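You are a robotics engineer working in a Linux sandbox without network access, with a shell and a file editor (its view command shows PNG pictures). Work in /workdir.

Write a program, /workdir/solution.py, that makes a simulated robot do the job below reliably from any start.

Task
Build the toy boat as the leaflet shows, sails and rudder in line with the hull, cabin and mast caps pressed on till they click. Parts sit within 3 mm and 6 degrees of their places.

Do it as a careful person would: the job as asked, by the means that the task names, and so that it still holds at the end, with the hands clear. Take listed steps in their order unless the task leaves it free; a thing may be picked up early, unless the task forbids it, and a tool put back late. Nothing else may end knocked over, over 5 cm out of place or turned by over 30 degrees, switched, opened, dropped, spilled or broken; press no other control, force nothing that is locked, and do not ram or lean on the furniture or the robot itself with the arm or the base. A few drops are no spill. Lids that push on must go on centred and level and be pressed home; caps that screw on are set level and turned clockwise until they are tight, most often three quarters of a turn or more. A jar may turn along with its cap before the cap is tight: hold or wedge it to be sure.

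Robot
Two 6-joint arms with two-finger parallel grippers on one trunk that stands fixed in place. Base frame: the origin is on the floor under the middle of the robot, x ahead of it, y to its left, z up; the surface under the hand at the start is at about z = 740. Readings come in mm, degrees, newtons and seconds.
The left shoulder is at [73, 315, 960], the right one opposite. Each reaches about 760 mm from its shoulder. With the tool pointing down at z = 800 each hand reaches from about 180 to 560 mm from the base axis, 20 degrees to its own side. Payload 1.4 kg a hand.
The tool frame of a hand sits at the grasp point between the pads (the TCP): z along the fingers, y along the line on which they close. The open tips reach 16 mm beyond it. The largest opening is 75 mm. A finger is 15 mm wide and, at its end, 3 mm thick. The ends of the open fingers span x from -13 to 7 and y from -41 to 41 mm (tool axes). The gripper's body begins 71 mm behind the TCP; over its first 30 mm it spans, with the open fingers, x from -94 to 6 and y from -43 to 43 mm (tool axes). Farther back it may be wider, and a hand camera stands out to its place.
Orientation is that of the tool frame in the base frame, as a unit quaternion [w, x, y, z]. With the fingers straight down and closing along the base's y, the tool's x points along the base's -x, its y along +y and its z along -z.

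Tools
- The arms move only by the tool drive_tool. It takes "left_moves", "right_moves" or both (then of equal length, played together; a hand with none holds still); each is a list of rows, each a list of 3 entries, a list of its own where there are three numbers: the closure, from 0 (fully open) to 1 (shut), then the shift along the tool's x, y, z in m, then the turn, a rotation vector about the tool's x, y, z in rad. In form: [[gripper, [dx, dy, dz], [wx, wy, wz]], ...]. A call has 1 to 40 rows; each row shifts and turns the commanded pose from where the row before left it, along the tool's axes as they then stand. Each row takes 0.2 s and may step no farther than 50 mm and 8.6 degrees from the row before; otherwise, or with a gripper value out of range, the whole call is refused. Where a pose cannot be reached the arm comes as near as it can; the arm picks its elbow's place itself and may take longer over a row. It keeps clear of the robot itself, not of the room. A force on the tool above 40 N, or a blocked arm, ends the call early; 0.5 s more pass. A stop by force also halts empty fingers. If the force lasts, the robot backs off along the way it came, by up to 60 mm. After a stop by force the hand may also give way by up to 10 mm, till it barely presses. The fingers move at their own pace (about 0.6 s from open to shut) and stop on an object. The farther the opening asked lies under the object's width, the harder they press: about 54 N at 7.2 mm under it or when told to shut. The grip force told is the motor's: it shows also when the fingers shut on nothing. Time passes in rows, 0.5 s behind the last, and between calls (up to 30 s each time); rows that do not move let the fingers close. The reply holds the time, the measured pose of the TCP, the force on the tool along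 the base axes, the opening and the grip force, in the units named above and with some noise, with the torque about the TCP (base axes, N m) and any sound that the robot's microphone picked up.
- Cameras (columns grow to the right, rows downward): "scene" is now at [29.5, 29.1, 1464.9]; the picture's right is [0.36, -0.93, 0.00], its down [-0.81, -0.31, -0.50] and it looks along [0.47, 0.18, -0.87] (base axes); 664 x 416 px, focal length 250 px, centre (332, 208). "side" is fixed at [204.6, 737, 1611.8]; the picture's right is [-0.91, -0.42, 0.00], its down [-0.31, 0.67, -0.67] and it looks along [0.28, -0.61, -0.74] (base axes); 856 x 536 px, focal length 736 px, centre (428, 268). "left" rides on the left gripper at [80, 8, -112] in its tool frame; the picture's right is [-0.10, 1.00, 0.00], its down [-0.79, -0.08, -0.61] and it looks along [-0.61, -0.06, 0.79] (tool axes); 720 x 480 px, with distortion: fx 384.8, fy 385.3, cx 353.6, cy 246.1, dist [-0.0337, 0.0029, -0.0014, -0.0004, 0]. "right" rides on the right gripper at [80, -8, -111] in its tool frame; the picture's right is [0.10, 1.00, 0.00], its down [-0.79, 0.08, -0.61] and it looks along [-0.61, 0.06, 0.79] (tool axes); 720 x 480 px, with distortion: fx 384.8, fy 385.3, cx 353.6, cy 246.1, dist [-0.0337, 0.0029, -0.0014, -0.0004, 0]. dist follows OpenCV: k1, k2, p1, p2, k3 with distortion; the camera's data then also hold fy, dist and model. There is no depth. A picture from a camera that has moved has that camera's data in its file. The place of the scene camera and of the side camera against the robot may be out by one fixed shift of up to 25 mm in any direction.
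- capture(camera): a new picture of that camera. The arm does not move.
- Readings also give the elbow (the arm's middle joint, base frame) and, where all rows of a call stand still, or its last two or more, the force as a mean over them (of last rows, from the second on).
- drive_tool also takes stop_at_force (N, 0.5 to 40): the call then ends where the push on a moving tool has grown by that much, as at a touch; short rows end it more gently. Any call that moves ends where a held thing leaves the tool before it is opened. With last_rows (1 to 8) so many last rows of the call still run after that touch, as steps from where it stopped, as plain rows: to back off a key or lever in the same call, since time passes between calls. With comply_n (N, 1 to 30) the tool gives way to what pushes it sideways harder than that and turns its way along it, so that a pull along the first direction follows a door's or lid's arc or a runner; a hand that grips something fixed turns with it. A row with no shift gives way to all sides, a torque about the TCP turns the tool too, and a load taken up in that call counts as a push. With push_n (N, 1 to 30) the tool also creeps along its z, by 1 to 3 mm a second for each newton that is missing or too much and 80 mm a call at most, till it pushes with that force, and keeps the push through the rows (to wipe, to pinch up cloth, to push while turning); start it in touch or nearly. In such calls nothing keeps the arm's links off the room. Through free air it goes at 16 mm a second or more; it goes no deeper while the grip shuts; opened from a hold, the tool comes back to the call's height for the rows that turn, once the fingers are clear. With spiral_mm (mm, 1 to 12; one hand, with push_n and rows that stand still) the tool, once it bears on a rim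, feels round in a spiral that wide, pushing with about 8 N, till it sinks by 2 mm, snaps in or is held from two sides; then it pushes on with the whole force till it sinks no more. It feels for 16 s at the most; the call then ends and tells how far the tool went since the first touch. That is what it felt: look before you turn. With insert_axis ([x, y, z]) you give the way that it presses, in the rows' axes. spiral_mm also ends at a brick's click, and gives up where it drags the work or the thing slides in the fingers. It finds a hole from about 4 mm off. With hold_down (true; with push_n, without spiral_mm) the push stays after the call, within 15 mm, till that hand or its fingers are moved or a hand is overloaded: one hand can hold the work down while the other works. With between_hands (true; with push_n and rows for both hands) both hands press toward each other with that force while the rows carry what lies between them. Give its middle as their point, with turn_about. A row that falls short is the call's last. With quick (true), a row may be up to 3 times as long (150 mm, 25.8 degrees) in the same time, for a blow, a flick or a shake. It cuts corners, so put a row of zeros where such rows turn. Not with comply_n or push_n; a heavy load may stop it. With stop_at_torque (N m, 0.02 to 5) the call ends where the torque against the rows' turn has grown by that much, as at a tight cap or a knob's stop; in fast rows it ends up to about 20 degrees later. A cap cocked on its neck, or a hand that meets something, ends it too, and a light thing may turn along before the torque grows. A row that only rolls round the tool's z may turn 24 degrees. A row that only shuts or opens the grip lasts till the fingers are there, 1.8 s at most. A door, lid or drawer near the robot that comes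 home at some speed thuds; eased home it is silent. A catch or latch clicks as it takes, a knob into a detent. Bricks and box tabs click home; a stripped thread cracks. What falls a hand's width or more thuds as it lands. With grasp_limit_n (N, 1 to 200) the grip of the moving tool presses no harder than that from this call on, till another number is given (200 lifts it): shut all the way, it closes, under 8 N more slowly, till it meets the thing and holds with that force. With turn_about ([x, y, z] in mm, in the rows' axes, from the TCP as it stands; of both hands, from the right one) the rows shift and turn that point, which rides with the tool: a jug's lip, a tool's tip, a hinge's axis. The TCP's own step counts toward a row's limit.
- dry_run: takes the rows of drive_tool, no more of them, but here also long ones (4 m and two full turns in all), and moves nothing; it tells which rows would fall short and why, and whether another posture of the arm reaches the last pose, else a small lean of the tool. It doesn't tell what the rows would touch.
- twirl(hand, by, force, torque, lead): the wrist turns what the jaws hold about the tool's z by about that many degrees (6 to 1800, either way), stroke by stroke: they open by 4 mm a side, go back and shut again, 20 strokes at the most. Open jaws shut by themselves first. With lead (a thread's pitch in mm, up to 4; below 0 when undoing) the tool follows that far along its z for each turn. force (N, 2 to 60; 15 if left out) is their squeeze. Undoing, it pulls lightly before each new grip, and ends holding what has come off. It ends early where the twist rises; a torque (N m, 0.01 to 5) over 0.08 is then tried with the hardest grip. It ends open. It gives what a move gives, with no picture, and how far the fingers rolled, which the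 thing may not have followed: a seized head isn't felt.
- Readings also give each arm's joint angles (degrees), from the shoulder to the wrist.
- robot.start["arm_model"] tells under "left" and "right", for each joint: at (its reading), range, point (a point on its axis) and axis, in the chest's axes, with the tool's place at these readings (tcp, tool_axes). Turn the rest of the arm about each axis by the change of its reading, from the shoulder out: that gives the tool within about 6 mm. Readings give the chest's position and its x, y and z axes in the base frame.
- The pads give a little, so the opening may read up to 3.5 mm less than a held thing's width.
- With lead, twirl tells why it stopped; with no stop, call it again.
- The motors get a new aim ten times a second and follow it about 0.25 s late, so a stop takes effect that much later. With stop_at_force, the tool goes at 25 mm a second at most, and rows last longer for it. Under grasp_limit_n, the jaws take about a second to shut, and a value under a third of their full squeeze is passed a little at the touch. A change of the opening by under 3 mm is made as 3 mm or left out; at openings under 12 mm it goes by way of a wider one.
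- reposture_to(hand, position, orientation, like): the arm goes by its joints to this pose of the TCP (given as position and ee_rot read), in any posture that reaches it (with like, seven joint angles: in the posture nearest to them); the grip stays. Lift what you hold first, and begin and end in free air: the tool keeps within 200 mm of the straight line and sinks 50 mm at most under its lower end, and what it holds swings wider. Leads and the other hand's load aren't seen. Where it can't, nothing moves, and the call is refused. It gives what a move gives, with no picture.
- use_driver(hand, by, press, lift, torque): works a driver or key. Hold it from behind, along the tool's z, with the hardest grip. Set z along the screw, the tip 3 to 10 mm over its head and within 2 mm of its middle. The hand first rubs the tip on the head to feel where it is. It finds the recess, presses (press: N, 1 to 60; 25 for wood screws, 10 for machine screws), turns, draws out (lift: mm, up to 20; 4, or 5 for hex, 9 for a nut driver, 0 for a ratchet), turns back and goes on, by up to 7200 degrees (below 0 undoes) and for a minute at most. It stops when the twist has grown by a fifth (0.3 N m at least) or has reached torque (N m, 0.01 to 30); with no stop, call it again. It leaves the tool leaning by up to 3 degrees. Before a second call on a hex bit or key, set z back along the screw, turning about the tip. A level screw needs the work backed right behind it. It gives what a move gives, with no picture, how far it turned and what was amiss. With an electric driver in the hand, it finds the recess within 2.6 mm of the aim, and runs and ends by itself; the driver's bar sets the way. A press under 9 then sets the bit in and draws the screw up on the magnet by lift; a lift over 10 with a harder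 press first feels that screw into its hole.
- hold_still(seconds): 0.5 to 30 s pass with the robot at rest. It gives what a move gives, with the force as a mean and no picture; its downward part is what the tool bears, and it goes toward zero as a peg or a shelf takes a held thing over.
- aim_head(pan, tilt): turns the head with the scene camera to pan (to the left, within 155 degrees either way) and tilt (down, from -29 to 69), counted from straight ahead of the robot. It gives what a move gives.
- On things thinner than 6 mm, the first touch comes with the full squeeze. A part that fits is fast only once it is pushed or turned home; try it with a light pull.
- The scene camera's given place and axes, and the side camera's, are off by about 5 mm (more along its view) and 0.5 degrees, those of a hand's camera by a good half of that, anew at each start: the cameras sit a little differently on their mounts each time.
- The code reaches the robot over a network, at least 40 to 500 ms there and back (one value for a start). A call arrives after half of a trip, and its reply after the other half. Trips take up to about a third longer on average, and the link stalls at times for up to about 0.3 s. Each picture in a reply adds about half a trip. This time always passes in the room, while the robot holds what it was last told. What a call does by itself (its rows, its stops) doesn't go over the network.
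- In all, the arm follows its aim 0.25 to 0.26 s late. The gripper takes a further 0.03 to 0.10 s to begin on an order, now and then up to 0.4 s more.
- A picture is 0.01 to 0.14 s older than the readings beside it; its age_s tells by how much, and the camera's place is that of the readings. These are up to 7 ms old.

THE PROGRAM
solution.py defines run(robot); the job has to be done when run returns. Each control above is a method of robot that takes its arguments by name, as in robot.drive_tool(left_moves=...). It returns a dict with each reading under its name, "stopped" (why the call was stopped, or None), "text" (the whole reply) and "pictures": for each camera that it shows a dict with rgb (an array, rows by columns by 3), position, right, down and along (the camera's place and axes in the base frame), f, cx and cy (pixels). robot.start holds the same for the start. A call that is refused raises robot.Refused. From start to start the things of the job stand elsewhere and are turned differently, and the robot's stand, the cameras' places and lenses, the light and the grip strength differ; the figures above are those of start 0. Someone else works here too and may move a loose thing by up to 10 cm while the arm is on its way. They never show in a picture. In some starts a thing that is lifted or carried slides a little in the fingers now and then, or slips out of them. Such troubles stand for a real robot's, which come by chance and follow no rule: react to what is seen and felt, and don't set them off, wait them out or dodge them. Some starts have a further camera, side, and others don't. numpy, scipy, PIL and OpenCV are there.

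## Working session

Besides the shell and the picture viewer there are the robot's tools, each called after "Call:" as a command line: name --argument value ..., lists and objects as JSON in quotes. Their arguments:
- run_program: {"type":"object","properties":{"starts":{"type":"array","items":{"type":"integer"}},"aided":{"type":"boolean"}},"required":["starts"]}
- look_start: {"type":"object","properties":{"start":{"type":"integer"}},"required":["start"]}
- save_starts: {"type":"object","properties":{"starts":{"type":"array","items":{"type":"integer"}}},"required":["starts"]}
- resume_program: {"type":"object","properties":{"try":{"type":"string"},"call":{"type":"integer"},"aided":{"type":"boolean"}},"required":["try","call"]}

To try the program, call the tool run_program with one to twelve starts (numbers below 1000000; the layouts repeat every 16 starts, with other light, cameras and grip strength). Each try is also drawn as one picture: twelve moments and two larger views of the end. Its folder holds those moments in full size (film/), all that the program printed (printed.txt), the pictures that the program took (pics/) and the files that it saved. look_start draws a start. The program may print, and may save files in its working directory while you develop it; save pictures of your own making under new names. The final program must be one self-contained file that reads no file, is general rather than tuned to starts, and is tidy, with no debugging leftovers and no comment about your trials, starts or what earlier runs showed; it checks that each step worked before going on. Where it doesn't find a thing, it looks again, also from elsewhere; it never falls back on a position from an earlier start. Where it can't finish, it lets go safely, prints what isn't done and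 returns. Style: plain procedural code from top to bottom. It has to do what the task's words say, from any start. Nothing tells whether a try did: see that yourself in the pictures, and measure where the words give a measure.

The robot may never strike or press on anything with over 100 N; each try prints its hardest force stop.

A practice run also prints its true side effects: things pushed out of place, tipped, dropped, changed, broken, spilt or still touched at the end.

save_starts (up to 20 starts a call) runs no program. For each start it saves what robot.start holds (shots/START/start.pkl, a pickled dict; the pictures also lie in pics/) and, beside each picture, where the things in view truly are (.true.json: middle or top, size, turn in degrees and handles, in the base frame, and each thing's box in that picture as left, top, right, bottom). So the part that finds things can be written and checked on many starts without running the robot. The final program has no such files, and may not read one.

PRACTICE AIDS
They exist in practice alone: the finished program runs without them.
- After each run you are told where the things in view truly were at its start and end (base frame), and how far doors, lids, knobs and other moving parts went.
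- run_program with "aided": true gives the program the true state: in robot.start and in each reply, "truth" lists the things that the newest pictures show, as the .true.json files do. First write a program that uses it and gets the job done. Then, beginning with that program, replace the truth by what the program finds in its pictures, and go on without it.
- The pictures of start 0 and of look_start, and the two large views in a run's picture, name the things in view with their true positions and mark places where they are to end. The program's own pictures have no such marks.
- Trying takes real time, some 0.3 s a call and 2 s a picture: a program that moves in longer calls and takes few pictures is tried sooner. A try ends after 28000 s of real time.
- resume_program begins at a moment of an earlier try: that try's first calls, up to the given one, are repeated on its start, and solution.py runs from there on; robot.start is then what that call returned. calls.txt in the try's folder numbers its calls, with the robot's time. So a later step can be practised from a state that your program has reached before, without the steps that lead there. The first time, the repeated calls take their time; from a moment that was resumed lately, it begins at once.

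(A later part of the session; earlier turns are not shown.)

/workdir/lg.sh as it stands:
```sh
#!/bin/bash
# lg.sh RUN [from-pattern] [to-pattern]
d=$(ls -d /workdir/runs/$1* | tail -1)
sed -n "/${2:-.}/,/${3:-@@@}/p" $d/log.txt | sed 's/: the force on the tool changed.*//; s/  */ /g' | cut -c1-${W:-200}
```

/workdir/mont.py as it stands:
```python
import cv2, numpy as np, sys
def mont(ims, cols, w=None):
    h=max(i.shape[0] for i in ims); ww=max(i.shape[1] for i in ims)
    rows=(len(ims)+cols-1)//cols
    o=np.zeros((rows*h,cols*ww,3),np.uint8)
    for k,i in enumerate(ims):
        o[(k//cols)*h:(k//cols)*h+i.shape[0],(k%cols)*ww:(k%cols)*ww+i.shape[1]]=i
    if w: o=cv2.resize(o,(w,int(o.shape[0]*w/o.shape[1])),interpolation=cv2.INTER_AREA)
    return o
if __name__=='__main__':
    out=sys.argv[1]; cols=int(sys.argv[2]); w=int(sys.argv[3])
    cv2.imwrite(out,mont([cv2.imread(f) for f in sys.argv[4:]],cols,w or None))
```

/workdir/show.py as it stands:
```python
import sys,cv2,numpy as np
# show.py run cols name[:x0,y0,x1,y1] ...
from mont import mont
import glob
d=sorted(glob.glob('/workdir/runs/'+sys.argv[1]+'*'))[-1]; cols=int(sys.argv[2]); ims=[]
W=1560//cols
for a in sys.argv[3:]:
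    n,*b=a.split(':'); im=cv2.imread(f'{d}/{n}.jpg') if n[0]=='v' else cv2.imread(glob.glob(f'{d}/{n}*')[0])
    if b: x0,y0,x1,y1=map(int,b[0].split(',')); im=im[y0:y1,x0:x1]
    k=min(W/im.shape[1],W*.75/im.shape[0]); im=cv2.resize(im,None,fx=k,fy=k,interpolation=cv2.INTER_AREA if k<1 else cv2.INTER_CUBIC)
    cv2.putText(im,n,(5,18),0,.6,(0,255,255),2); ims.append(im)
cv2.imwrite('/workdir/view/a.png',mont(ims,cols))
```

Call:
resume_program --try "017_start11" --call 252 --aided true

```text
start 11: the program ran to its end; ended at 773 s after 221 calls; force stops 0; side effects: none; picture: runs/019_start11/film.png
truly, at the start (base frame, mm): boat hull middle [333.0, 219.0, 773.0], turned -98.0 degrees; ballast weight middle [460.0, 44.0, 756.0], turned -54.0 degrees; life ring middle [563.0, 70.0, 747.0], turned -76.0 degrees; rudder middle [556.0, 530.0, 769.0], turned 123.0 degrees; mast middle [408.0, 575.0, 827.0], turned -57.0 degrees; white sail middle [462.0, 584.0, 831.0], turned -57.0 degrees; mast middle [440.0, 525.0, 827.0], turned -57.0 degrees; red sail middle [504.0, 611.0, 831.0], turned -57.0 degrees; boat cabin middle [587.0, -86.0, 751.0], turned 81.0 degrees; mast cap middle [501.0, 161.0, 750.0], turned -44.0 degrees; mast cap middle [430.0, -38.0, 750.0], turned -164.0 degrees; rigging block middle [472.0, 563.0, 777.0], turned -57.0 degrees
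truly, at the end (base frame, mm): boat hull middle [312.0, 42.0, 773.0], turned -90.0 degrees; ballast weight middle [312.0, 21.0, 779.0], turned -96.0 degrees; life ring middle [311.0, 123.0, 788.0], turned -137.0 degrees; rudder middle [311.0, 187.0, 771.0], turned -90.0 degrees; mast middle [312.0, 79.0, 855.0], turned -150.0 degrees; white sail middle [311.0, 121.0, 858.0], turned -89.0 degrees; mast middle [312.0, -31.0, 855.0], turned -155.0 degrees; red sail middle [314.0, 11.0, 858.0], turned -93.0 degrees; boat cabin middle [312.0, 22.0, 791.0], turned 90.0 degrees; mast cap middle [501.0, 161.0, 750.0], turned -44.0 degrees; mast cap middle [449.0, 62.0, 749.0], turned -21.0 degrees; rigging block middle [472.0, 563.0, 777.0], turned -57.0 degrees
TROUBLE 413 the mast cap is not in its seat
TROUBLE 424 the mast cap is not where it was
TROUBLE 434 the mast cap is not where it was
TROUBLE 444 the mast cap is not where it was
TROUBLE 454 the mast cap is not where it was
TROUBLE 464 the mast cap is not where it was
TROUBLE 472 the mast cap is not where it was
FAILED cap the mast cap is not where it was
```

```bash
cd /workdir; ./lg.sh 019 . 'state park' | grep -v 'look v' | grep -v 'says stopped' | cut -c1-130 | head -100
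```

```text
[253 284] truth mast [312. -33. 855.] -164.0 0
[253 284] truth mast cap [430. -38. 750.] -164.0 0
[254 286] plan red sail left 4.4 [ 10.3 -41.1 26.7] -89.9 [ 0. 0. 94.]
[261 294] at grip red sail [ 0.7 -0.7 1.2 0.4 0.2 0. ]
[262 295] gripped 14.6 16.2
[264 299] in hand [-2.5 0.2 -2.3] 41.7 0.1
[268 314] in hand [-2.4 0.2 -1.4] 40.9 0.2
[268 314] off [-0.4 -7.2] 33.4 1.0 1.6 False [1. 1. 0.6]
[272 318] off [ 0.4 -0.6] 14.0 0.1 0.7 False [1.1 1.1 0.6]
[279 330] off [-2.1 2. ] 2.4 0.2 0.4 False [0.5 0.3 0.4]
[283 336] off [-0.3 2.3] 12.7 0.2 -0.1 False [1.1 0.4 0.5]
[287 341] off [ 0.9 -1.6] 12.7 0.1 -0.6 False [1.3 0.4 0.5]
[294 352] off [-0.3 -1.1] 4.7 0.0 0.0 False [0.6 0.3 0.4]
[297 355] off [ 0.7 -1.2] -5.6 0.0 0.2 False [0.9 0.8 0.5]
[301 363] off [0.3 0.9] -49.1 0.1 0.5 False [0.5 0.3 0.5]
[305 371] off [0.4 1. ] -94.5 0.2 0.2 False [0.5 0.3 0.4]
[309 379] off [ 0.5 -0.3] -114.7 0.5 0.2 True [0.6 0.4 0.4]
[313 384] seen on red sail hull 259.0 0.85
[313 384] result red sail [-0.2 0.2] 0.6 2.9 0.3 False
[313 384] == state sail
[313 384] plan white sail left 1.3 [ 6.8 -27.4 27.4] -90.1 [ 0. 0. 94.]
[321 393] at grip white sail [-2. 0.5 -1.5 -0.1 -0.2 0.1]
[322 394] gripped 14.7 16.2
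[324 397] in hand [ 1.5 -0.1 2.4] 26.7 0.6
[328 410] in hand [2.4 0.1 1.3] 27.8 0.3
[328 410] off [-2.4 -0.5] 32.1 1.3 0.4 False [0.5 0.3 0.4]
[332 415] off [-1.9 -0.2] 12.2 0.3 0.4 False [0.5 0.3 0.4]
[336 421] off [-0.3 0.7] 4.4 0.1 0.4 False [0.6 0.3 0.4]
[339 426] off [-0.1 0.6] -4.4 0.1 0.4 False [0.6 0.3 0.4]
[343 435] off [0.6 0.9] -49.2 0.2 0.2 False [0.5 0.3 0.4]
[347 443] off [-0.3 0.8] -94.0 0.1 -0.1 False [0.4 0.3 0.5]
[351 453] off [-0.5 0.2] -114.9 0.2 -0.1 True [0.6 0.3 0.5]
[355 457] seen on white sail hull 222.0 0.90
[355 457] result white sail [-0.5 0.4] 0.5 2.3 1.7 False
[355 457] == state sail
[355 458] plan mast cap right 0.9 [ 0. -28. 0.] 75.1 [ 0. 0. 11.]
[362 465] at grip mast cap [-0.4 -0.2 -0.3 -0. -0.3 -0.5]
[363 466] gripped 16.7 18
[365 468] in hand [-0.9 0.1 3.1] 28.9 0.2
[369 478] in hand [-0.1 0.1 1.5] 28.5 -0.2
[369 478] off [-2.9 -0.5] 22.7 0.7 0.0 False [1.1 0.4 0.6]
[374 485] says left hand out of reach, approached as far as the arm can: row 3 (row 3: the arm would meet the robot's body; short 
[374 485] travel left 4 [ 15. 13.6 104.9 62.7 25.5 -89.6] [ 65.1 -72.2 33.6 -6.1 90.4 115.3] None
[377 491] off [-1.3 0.6] 4.7 0.9 0.0 False [0.9 0.3 0.5]
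[384 503] off [ 0.7 -0.9] 4.7 0.9 0.0 False [0.9 0.3 0.5]
[391 515] off [ 0.6 -0.6] 4.5 0.2 0.0 False [0.8 0.3 0.4]
[397 533] off [ 3.6 -1.1] -2.5 1.0 0.0 False [0.8 0.3 0.4]
[398 537] pressed 10 6.1 [-0.7 -2.8 10.1]
[399 540] pressed 17 5.0 [-1.6 -3.9 17.4]
[400 543] pressed 24 0.7 [-2.5 -6.2 23. ]
[401 547] pressed 30 -3.5 [-5. -8. 28.2]
[403 550] truth mast cap [472. 89. 756.] -78.0 115
[403 550] says heard: thud, thud
[404 550] truth mast cap [449. 62. 749.] -21.0 88
[406 552] seen on mast cap hull 3.0 0.04
[409 557] seen on mast cap hull 0.0 0.00
[411 560] seen on mast cap hull 9.0 0.27
[413 563] seen on mast cap hull 3.0 0.08
[413 563] TROUBLE the mast cap is not in its seat
[413 563] == state trouble
[415 565] seen on mast cap hull 0.0 0.00
[417 568] seen on mast cap hull 1.0 0.03
[419 571] seen on mast cap hull 2.0 0.06
[422 577] seek mast cap 0.80 14 0.88 [446.8 59. 740. ] 0
[422 577] seek mast cap 0.75 8 1.00 [502.7 161. 740. ] 0
[422 577] plan mast cap right 0.9 [ 0. -28. 0.] 75.2 [ 0. 0. 11.]
[424 580] seek mast cap 0.66 36 0.65 [447.2 60.1 740. ] -1
[424 580] seek mast cap 0.62 6 1.00 [499.7 160.4 740. ] 0
[424 580] TROUBLE the mast cap is not where it was
[424 580] == state trouble
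[427 586] seek mast cap 0.81 11 0.61 [443.6 61.4 740. ] 0
[427 586] seek mast cap 0.78 10 1.00 [500. 161.3 740. ] 0
[430 591] seek mast cap 0.84 17 0.85 [448.1 60. 740. ] 0
[430 591] seek mast cap 0.75 9 1.00 [503.1 160.7 740. ] 0
[430 592] plan mast cap right 0.9 [ 0. -28. 0.] 75.2 [ 0. 0. 11.]
[434 596] TROUBLE the mast cap is not where it was
[434 596] == state trouble
[437 602] seek mast cap 0.78 7 1.00 [499.5 161.9 740. ] 0
[440 607] seek mast cap 0.85 14 0.70 [447.7 61.1 740. ] 0
[440 607] seek mast cap 0.75 8 1.00 [502.1 162. 740. ] 0
[442 609] seek mast cap 0.81 15 0.94 [447.2 59.4 740. ] 0
[442 609] seek mast cap 0.74 8 1.00 [501.7 160.8 740. ] 0
[442 609] plan mast cap right 0.9 [ 0. -28. 0.] 75.2 [ 0. 0. 11.]
[444 612] seek mast cap 0.66 37 0.67 [447.1 60. 740. ] 0
[444 612] TROUBLE the mast cap is not where it was
[444 612] == state trouble
[447 618] seek mast cap 0.79 11 1.00 [499.8 161.9 740. ] 0
[447 618] seek mast cap 0.77 9 0.53 [444.4 61.6 740. ] 0
[450 623] seek mast cap 0.84 15 0.75 [448. 60.8 740. ] 0
[450 623] seek mast cap 0.76 9 1.00 [502.2 161.2 740. ] 0
[450 624] plan mast cap right 0.9 [ 0. -28. 0.] 75.2 [ 0. 0. 11.]
[454 627] TROUBLE the mast cap is not where it was
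[454 627] == state trouble
[457 633] seek mast cap 0.80 7 1.00 [499.6 162.3 740. ] 0
[460 638] seek mast cap 0.85 14 0.70 [447.6 61.4 740. ] 0
[460 638] seek mast cap 0.75 8 1.00 [501.9 162.3 740. ] 0
[462 640] seek mast cap 0.80 13 0.81 [447.1 60.5 740. ] 0
[462 640] seek mast cap 0.73 7 1.00 [502.3 162.2 740. ] 0
[462 641] plan mast cap right 0.9 [ 0. -28. 0.] 75.2 [ 0. 0. 11.]
[464 643] seek mast cap 0.65 35 0.62 [447.2 60. 740. ] -1
```

```bash
cd /workdir && ./lg.sh 019 'gripped 16.7' 'pressed 10' | cut -c1-230 | grep -v 'in hand'
```

```text
[363 466] gripped 16.7 18
[365 468] look v030 mast_cap 41/1.00
[369 478] look v031 mast_cap 39/1.00 hull 112/0.97 cabin 43/0.96 life_ring 15/0.88 mast 11/0.39 red_sail 110/0.93 white_sail 33/0.89 rudder 14/0.93 || mast_cap 11/0.73 hull 27/0.77 mast 4/0.25 mast 5/
[369 478] off [-2.9 -0.5] 22.7 0.7 0.0 False [1.1 0.4 0.6]
[373 483] look v032 mast_cap 39/1.00 hull 118/0.98 cabin 56/0.92 life_ring 15/0.88 mast 15/0.71 red_sail 126/0.95 white_sail 28/0.85 rudder 18/1.00 || mast_cap 10/0.71 hull 26/0.72 mast 7/0.47 mast 7/
[374 485] says left hand out of reach, approached as far as the arm can: row 3 (row 3: the arm would meet the robot's body; short by 15.0 mm and 1.0 degrees)
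[374 485] travel left 4 [ 15. 13.6 104.9 62.7 25.5 -89.6] [ 65.1 -72.2 33.6 -6.1 90.4 115.3] None
[377 491] look v033 mast_cap 38/1.00 hull 118/0.98 cabin 60/0.97 life_ring 18/0.90 mast 16/0.73 red_sail 125/0.95 white_sail 28/0.88 rudder 18/1.00 || mast_cap 13/0.48 mast 21/0.88 mast 8/0.20 red_sai
[377 491] off [-1.3 0.6] 4.7 0.9 0.0 False [0.9 0.3 0.5]
[381 496] look v034 mast_cap 39/1.00 hull 120/0.98 cabin 57/0.95 life_ring 14/0.88 mast 24/0.89 red_sail 126/0.97 white_sail 37/0.95 rudder 16/1.00 || mast_cap 9/0.36 mast 20/0.83 mast 9/0.20 red_sail
[384 503] look v035 mast_cap 38/0.95 hull 121/0.98 cabin 58/0.95 life_ring 14/0.88 mast 19/0.83 red_sail 117/0.91 white_sail 35/0.95 rudder 16/1.00 || mast_cap 2/0.14 hull 23/0.66 mast 7/0.47 mast 2/0
[384 503] off [ 0.7 -0.9] 4.7 0.9 0.0 False [0.9 0.3 0.5]
[388 507] look v036 mast_cap 38/0.95 hull 121/0.97 cabin 67/0.99 life_ring 14/0.82 mast 18/0.78 red_sail 116/0.94 white_sail 33/0.89 rudder 16/1.00 || mast_cap 5/0.33 hull 21/0.62 mast 7/0.47 mast 3/0
[391 515] look v037 mast_cap 34/0.94 hull 123/0.98 cabin 66/0.99 life_ring 15/0.88 mast 17/0.74 red_sail 115/0.93 white_sail 35/0.97 rudder 16/1.00 || mast_cap 16/0.57 mast 19/0.79 mast 9/0.22 red_sai
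[391 515] off [ 0.6 -0.6] 4.5 0.2 0.0 False [0.8 0.3 0.4]
[394 519] look v038 mast_cap 35/0.97 hull 124/0.98 cabin 69/0.97 life_ring 17/0.89 mast 10/0.62 red_sail 70/0.54 white_sail 36/0.90 rudder 15/1.00 || mast_cap 12/0.43 mast 18/0.95 mast 8/0.24 red_sail
[397 533] look v039 mast_cap 34/0.94 hull 124/0.98 cabin 69/0.97 life_ring 16/0.84 mast 11/0.65 red_sail 62/0.48 white_sail 36/0.90 rudder 15/1.00 || mast_cap 6/0.38 hull 20/0.61 mast 0/0.00 mast 7/0.
[397 533] off [ 3.6 -1.1] -2.5 1.0 0.0 False [0.8 0.3 0.4]
[398 537] pressed 10 6.1 [-0.7 -2.8 10.1]
```

```bash
cd /workdir && python show.py 019 3 v037_0:450,350,1050,800 v037_1:450,250,1050,700 v035_1:450,250,1050,700 v038_0:450,350,1050,800 v038_1:450,250,1050,700 v039_1:450,250,1050,700 v037_0 v037_1 v035_1
```

```text
(no output)
```

View /workdir/view/a.png

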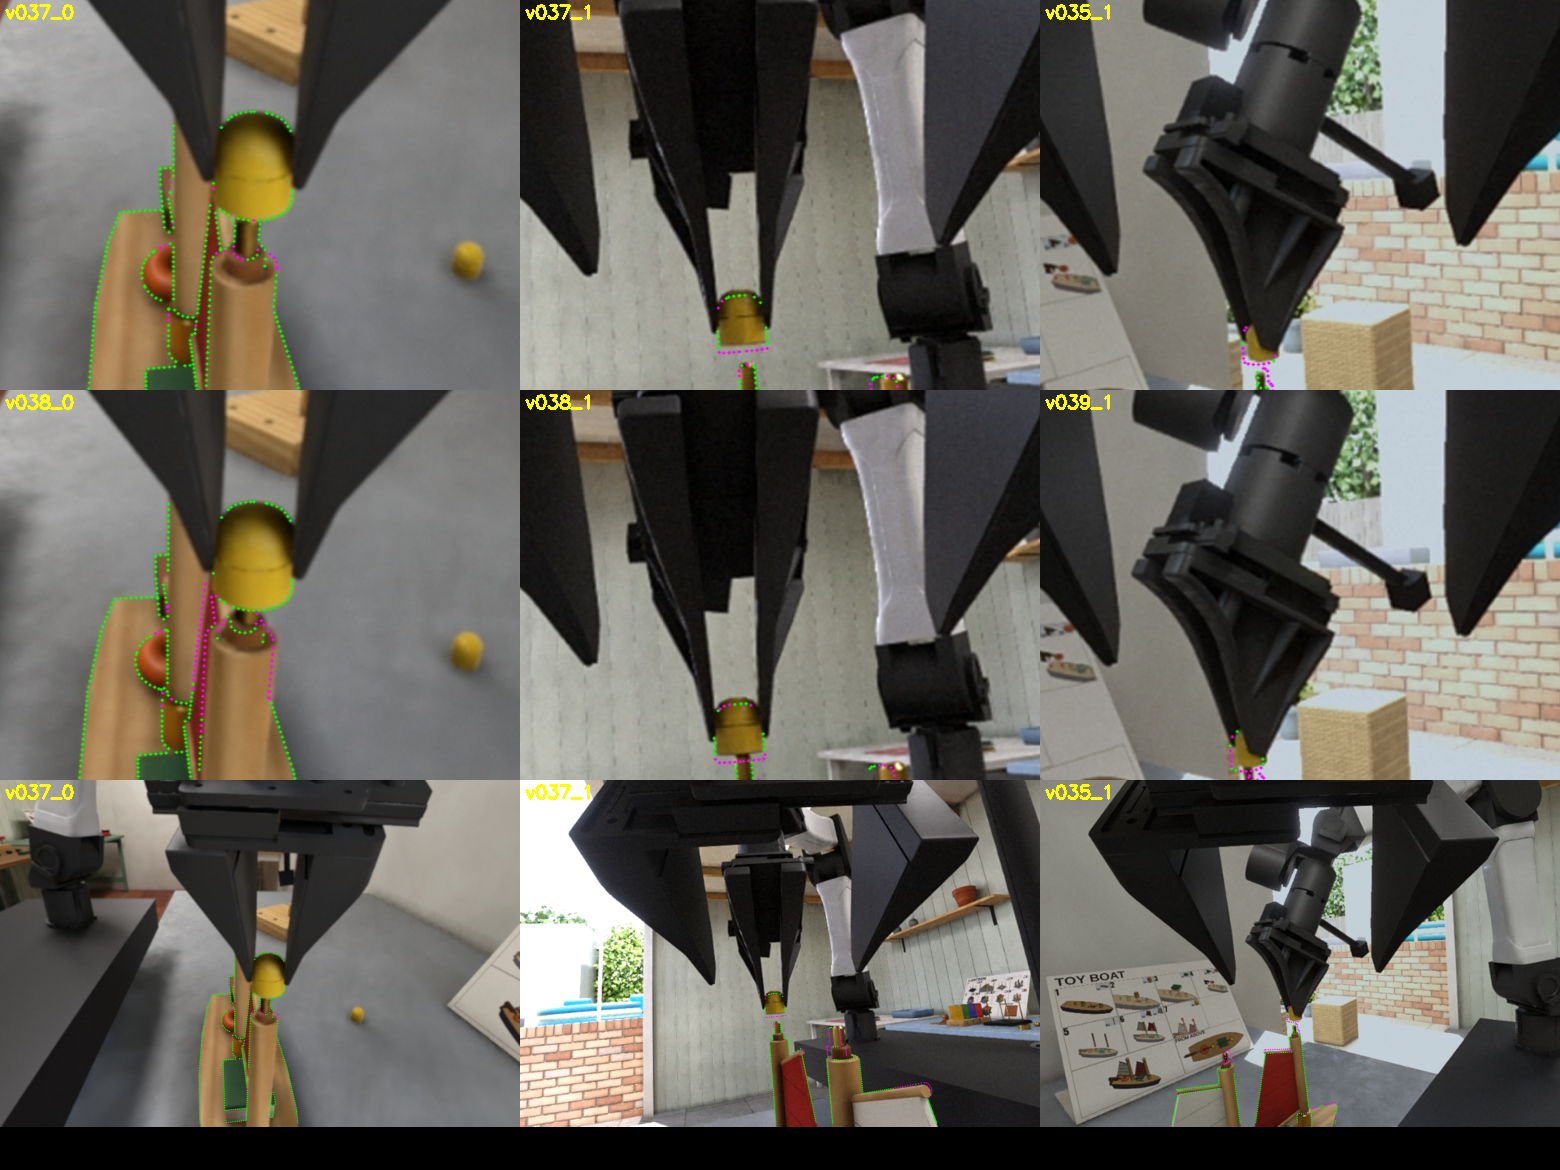

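```bash
cd /workdir; wc -l src/*.py; cat src/a_geom.py src/b_shapes.py
```

```text
  134 src/a_geom.py
   85 src/b_shapes.py
  300 src/c_fit.py
  135 src/d_arm.py
  197 src/e_plan.py
  276 src/f_look.py
  299 src/g_hand.py
  253 src/h_job.py
   75 src/x_log.py
   45 src/x_probe1.py
    5 src/x_probe2.py
   29 src/x_probe3.py
   25 src/x_run.py
   68 src/xlib.py
 1926 total
import cv2
import numpy as np
from scipy.spatial.transform import Rotation


class Bag:
    """A plain record."""

    def __init__(self, **fields):
        self.__dict__.update(fields)


class Trouble(Exception):
    """A step could not be done."""


# ---------------------------------------------------------------- poses (4 x 4, in mm)

UP = np.array([0.0, 0.0, 1.0])


def unit(v):
    v = np.asarray(v, float)
    return v / np.maximum(np.linalg.norm(v, axis=-1, keepdims=True), 1e-9)


def pose(p=(0, 0, 0), R=np.eye(3)):
    T = np.tile(np.eye(4), np.broadcast_shapes(np.shape(p)[:-1], np.shape(R)[:-2]) + (1, 1))
    T[..., :3, 3], T[..., :3, :3] = p, R
    return T


def rot(vector):
    """Rotation matrix of a rotation vector in degrees."""
    return Rotation.from_rotvec(np.radians(vector).reshape(-1, 3)).as_matrix().reshape(np.shape(vector) + (3,))


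def rotvec(R):
    return np.degrees(Rotation.from_matrix(R[..., :3, :3]).as_rotvec())


def placed(x, y, z, yaw=0.0):
    return pose((x, y, z), rot((0, 0, yaw)))


def inv(T):
    return np.linalg.inv(T)


def apply(T, points):
    """Points carried by a pose, or a set of points carried by each of many poses."""
    return np.asarray(points, float) @ T[..., :3, :3].swapaxes(-1, -2) + (T[:3, 3] if T.ndim == 2 else T[..., None, :3, 3])


def twist(d):
    d = np.asarray(d, float)
    return pose(d[..., :3], rot(d[..., 3:]))


def untwist(T):
    return np.concatenate([T[..., :3, 3], rotvec(T)], -1)


def yaw_of(T):
    return np.degrees(np.arctan2(T[1, 0] - T[0, 1], T[0, 0] + T[1, 1]))


def tilt_of(T):
    return np.degrees(np.arccos(np.clip(T[2, 2], -1, 1)))


def wrap(angle, period=360.0):
    return (angle + period / 2) % period - period / 2


def grid(*axes):
    return np.stack(np.meshgrid(*axes, indexing="ij"), -1).reshape(-1, len(axes)).astype(float)


def span(limit, step):
    return np.arange(-int(limit / step), int(limit / step) + 1) * step


# ---------------------------------------------------------------- shapes, made of convex solids


def loft(paint, rings, weight=1.0):
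    """A convex solid through rings of corners. weight tells how far its outline is trusted."""
    rings = np.asarray(rings, float)
    m, k = rings.shape[:2]
    index = np.arange(m * k).reshape(m, k)
    after = np.roll(index, -1, 1)
    v = rings.reshape(-1, 3)
    quads = np.stack([index[:-1], after[:-1], after[1:], index[1:]], -1).reshape(-1, 4)
    ends = [np.cross(r - r.mean(0), np.roll(r, -1, 0) - r.mean(0)).sum(0) for r in rings[[0, -1]]]
    normal = unit(np.vstack([np.cross(v[quads[:, 2]] - v[quads[:, 0]], v[quads[:, 3]] - v[quads[:, 1]])] + ends))
    centre = np.vstack([v[quads].mean(1), rings[0].mean(0), rings[-1].mean(0)])
    normal *= np.sign(((centre - v.mean(0)) * normal).sum(1))[:, None]
    n = len(quads)
    side = np.arange(n).reshape(m - 1, k)
    around = np.stack([index, after, np.vstack([np.full(k, n), side]), np.vstack([side, np.full(k, n + 1)])], -1)
    along = np.stack([index[:-1], index[1:], side, np.roll(side, 1, 1)], -1)
    return Bag(paint=paint, weight=weight, v=v, normal=normal, offset=(normal * centre).sum(1),
               reach=(v @ normal.T).max(0), edges=np.vstack([around.reshape(-1, 4), along.reshape(-1, 4)]),
               centre=v.mean(0), radius=np.linalg.norm(v - v.mean(0), axis=1).max())


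def turned(paint, profile, x=0.0, y=0.0, weight=1.0, sides=24):
    """An upright round solid; profile lists (radius, height)."""
    a = np.arange(sides) * 2 * np.pi / sides
    grow = 2 / (1 + np.cos(np.pi / sides))
    return loft(paint, [np.c_[x + grow * r * np.cos(a), y + grow * r * np.sin(a), np.full(sides, z)]
                        for r, z in profile], weight)


def hole(radius, z, x=0.0, y=0.0, paint="dark", weight=1.0):
    return turned(paint, [(radius, z - 0.01), (radius, z + 0.02)], x, y, weight)


def plate(paint, outline, half, weight=1.0):
    """A solid with this (x, z) outline that spans y from -half to half."""
    return loft(paint, [[(x, y, z) for x, z in outline] for y in (-half, half)], weight)


def box(paint, x0, x1, half, z0, z1, weight=1.0):
    return plate(paint, [(x0, z0), (x1, z0), (x1, z1), (x0, z1)], half, weight)


def rod(paint, a, b, radius, weight=1.0):
    """A round bar between two (x, z) points."""
    a, b = np.array([a[0], 0.0, a[1]]), np.array([b[0], 0.0, b[1]])
    t = np.arange(12)[:, None] * np.pi / 6
    ring = radius * (np.cos(t) * [0, 1, 0] + np.sin(t) * np.cross(unit(b - a), [0, 1, 0]))
    return loft(paint, [a + ring, b + ring], weight)
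TONES = {  # mean brightness, red-green, green-blue; spread of brightness, of saturation, of hue
    "table": (0.0, 0.005, 0.005, 0.4, 0.025, 0.015),
    "dark": (-1.35, 0.08, 0.06, 0.55, 0.1, 0.06),
    "finger": (-1.0, 0.015, 0.015, 0.55, 0.03, 0.02),
    "wood": (0.0, 0.092, 0.122, 0.42, 0.04, 0.02),
    "brass": (-0.45, 0.13, 0.23, 0.5, 0.085, 0.055),
    "blue": (-1.0, -0.062, -0.135, 0.45, 0.07, 0.035),
    "keel": (-1.2, 0.26, 0.012, 0.45, 0.08, 0.03),
    "mast": (-0.55, 0.19, 0.148, 0.35, 0.04, 0.024),
    "rudder": (-0.75, 0.2, 0.12, 0.48, 0.055, 0.024),
    "white": (0.15, 0.023, 0.038, 0.35, 0.025, 0.014),
    "red": (-0.7, 0.46, 0.035, 0.35, 0.08, 0.03),
    "green": (-0.38, -0.15, 0.12, 0.38, 0.07, 0.03),
    "orange": (-0.15, 0.28, 0.14, 0.48, 0.085, 0.035),
    "yellow": (-0.1, 0.094, 0.28, 0.42, 0.06, 0.03),
}
PAINT = {name: i for i, name in enumerate(TONES)}
TONE_MEAN = np.array([t[:3] for t in TONES.values()])
TONE_WHITEN = np.array([rot((np.degrees(np.arctan2(t[2], t[1])), 0, 0)) / t[3:] for t in TONES.values()])

TABLE, DECK, SOCKET_TOP = 740.0, 40.0, 66.0
RUDDER_X, BOLLARD_X, AFT_X, WELL_X, FORE_X = -137.0, -82.0, -35.0, 20.0, 75.0


def hull_shape():
    half = np.array([(-150, 32), (-120, 39), (-70, 44.5), (-10, 46), (40, 43.5), (80, 36), (115, 23), (150, 2.2)])
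    xy = np.vstack([half, half[::-1] * [1, -1]])

    def ring(z, stern=-150, bow=150, beam=1.0):
        return np.c_[stern + (xy[:, 0] + 150) / 300 * (bow - stern), xy[:, 1] * beam, np.full(len(xy), z)]

    waterline = ring(12, -147, 134, 0.88)
    shape = [loft("wood", [ring(DECK - 4), ring(DECK)]), loft("blue", [waterline, ring(DECK - 4)], 0.2),
             loft("keel", [ring(0, -146, 124, 0.74), waterline], 0.2), hole(3.3, DECK, RUDDER_X),
             turned("brass", [(4.95, DECK), (4.95, 57.5), (4.1, 58.3)], BOLLARD_X)]
    for x in (AFT_X, FORE_X):
        shape += [turned("brass", [(9.95, DECK), (9.95, SOCKET_TOP - 0.8), (9.1, SOCKET_TOP)], x),
                  hole(5.25, SOCKET_TOP, x)]
    shape += [box("wood", WELL_X + x - 2, WELL_X + x + 2, 17, DECK, DECK + 5.5, 0) for x in (-20, 20)]
    return shape + [hole(12.5, DECK, WELL_X, paint="blue", weight=0.3)]


HULL = hull_shape()
BLOCK_TOP = 38.0
BLOCK = [box("wood", -78.2, 78.2, 72.6, 0, BLOCK_TOP)]
BALLAST = [turned("brass", [(11, 0), (11.8, 0.8), (11.8, 32), (11, 32.8)])]
CAP = [turned("yellow", [(9, 0), (9, 14.9), (6.6, 18.7), (4, 20)])]
RING = [turned("orange", [(13.4 + 7.4 * np.cos(a), 7.4 + 7.4 * np.sin(a)) for a in np.radians(range(-90, 91, 30))])]
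MAST = [turned("mast", [(4.85, 0), (4.85, 140.4)]), turned("brass", [(2.9, 140.4), (2.9, 149), (2, 150)])]
RUDDER = [box("rudder", -39, 11, 5.8, 0, 15.4), rod("rudder", (11, 10.3), (29, 10.3), 3.1),
          plate("rudder", [(-20, 0), (-38, 0), (-46, -34), (-22, -34)], 2.2),
          turned("brass", [(2, -20), (2.9, -19), (2.9, 0)])]
CABIN = [box("white", -25, 25, 20.7, 0, 17.3),
         loft("green", [[(x * (25.7 - e), y * (21.5 - e), z) for x, y in ((-1, -1), (1, -1), (1, 1), (-1, 1))]
                        for e, z in ((0, 17.3), (0, 20.6), (1.2, 21.8))])]
CABIN += [plate("dark", [(x + 3.7 * np.cos(a), 9.2 + 3.7 * np.sin(a)) for a in np.radians(range(0, 360, 30))], 21.1, 0.5)
          for x in (-13, 0, 13)]


def sail_shape(paint):
    return [turned("wood", [(8.1, 0), (8.1, 107.2), (7.3, 108)]), hole(5.45, 108), rod("wood", (-7, 4), (-90, 4), 2.3),
            rod("wood", (-7, 89.7), (-53, 106.9), 2.1), plate(paint, [(-7, 4), (-89, 4), (-51.4, 106.3), (-7, 89.7)], 0.5)]


def finger_shape(sign, carries_bar):
    """One finger in the tool's axes, with its pad in the plane y = 0."""
    cuts = [(16.5, 5.7, -4.8, 0.1, 2.8), (3.9, 5.8, -16.9, 0.1, 5.1), (-8, 5.9, -27, 0.7, 7.2), (-45.7, 6.2, -61.4, 3.1, 21.9),
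            (-66, 6.2, -80, 3.1, 21.9)]
    rings = [[(near, sign * inner, z), (near, sign * outer, z), (far, sign * max(inner + 1, 1.4 + 0.3 * outer), z),
              (far, sign * inner, z)] for z, near, far, inner, outer in cuts]
    shape = [loft("finger", rings[i:i + 2], float(i < 3)) for i in range(4)]
    if carries_bar:
        shape.append(loft("finger", [[(7, -sign * 36, z), (7, sign * 22, z), (-20, sign * 22, z), (-20, -sign * 36, z)]
                                     for z in (-58, -72)], 0))
    return shape


PALM = [box("finger", -94, 7, 43, -101, -69, 0), turned("finger", [(34, -200), (34, -101)], -44, weight=0, sides=8)]
CAMERA = [plate("finger", [(90.3, -103.6), (69.7, -119.4), (84.3, -138.4), (104.9, -122.6)], 22, 0),
          box("finger", -10, 75, 13, -133, -118, 0)]
WRIST = [box("finger", -42, 42, 46, -105, 42, 0)]
FOREARM = [plate("white", [(-45, -45), (40, -45), (245, 20), (245, 102), (20, 102), (-45, 45)], 48, 0)]
UPPER_ARM = [box("white", -48, 48, 55, -110, 264, 0)]
ROOM = [box("table", 738, 1500, 1500, TABLE, 2000, 0), box("table", -500, 175, 1500, 0, 930, 0),
        box("table", -100, 70, 70, 0, 1600, 0)]
```

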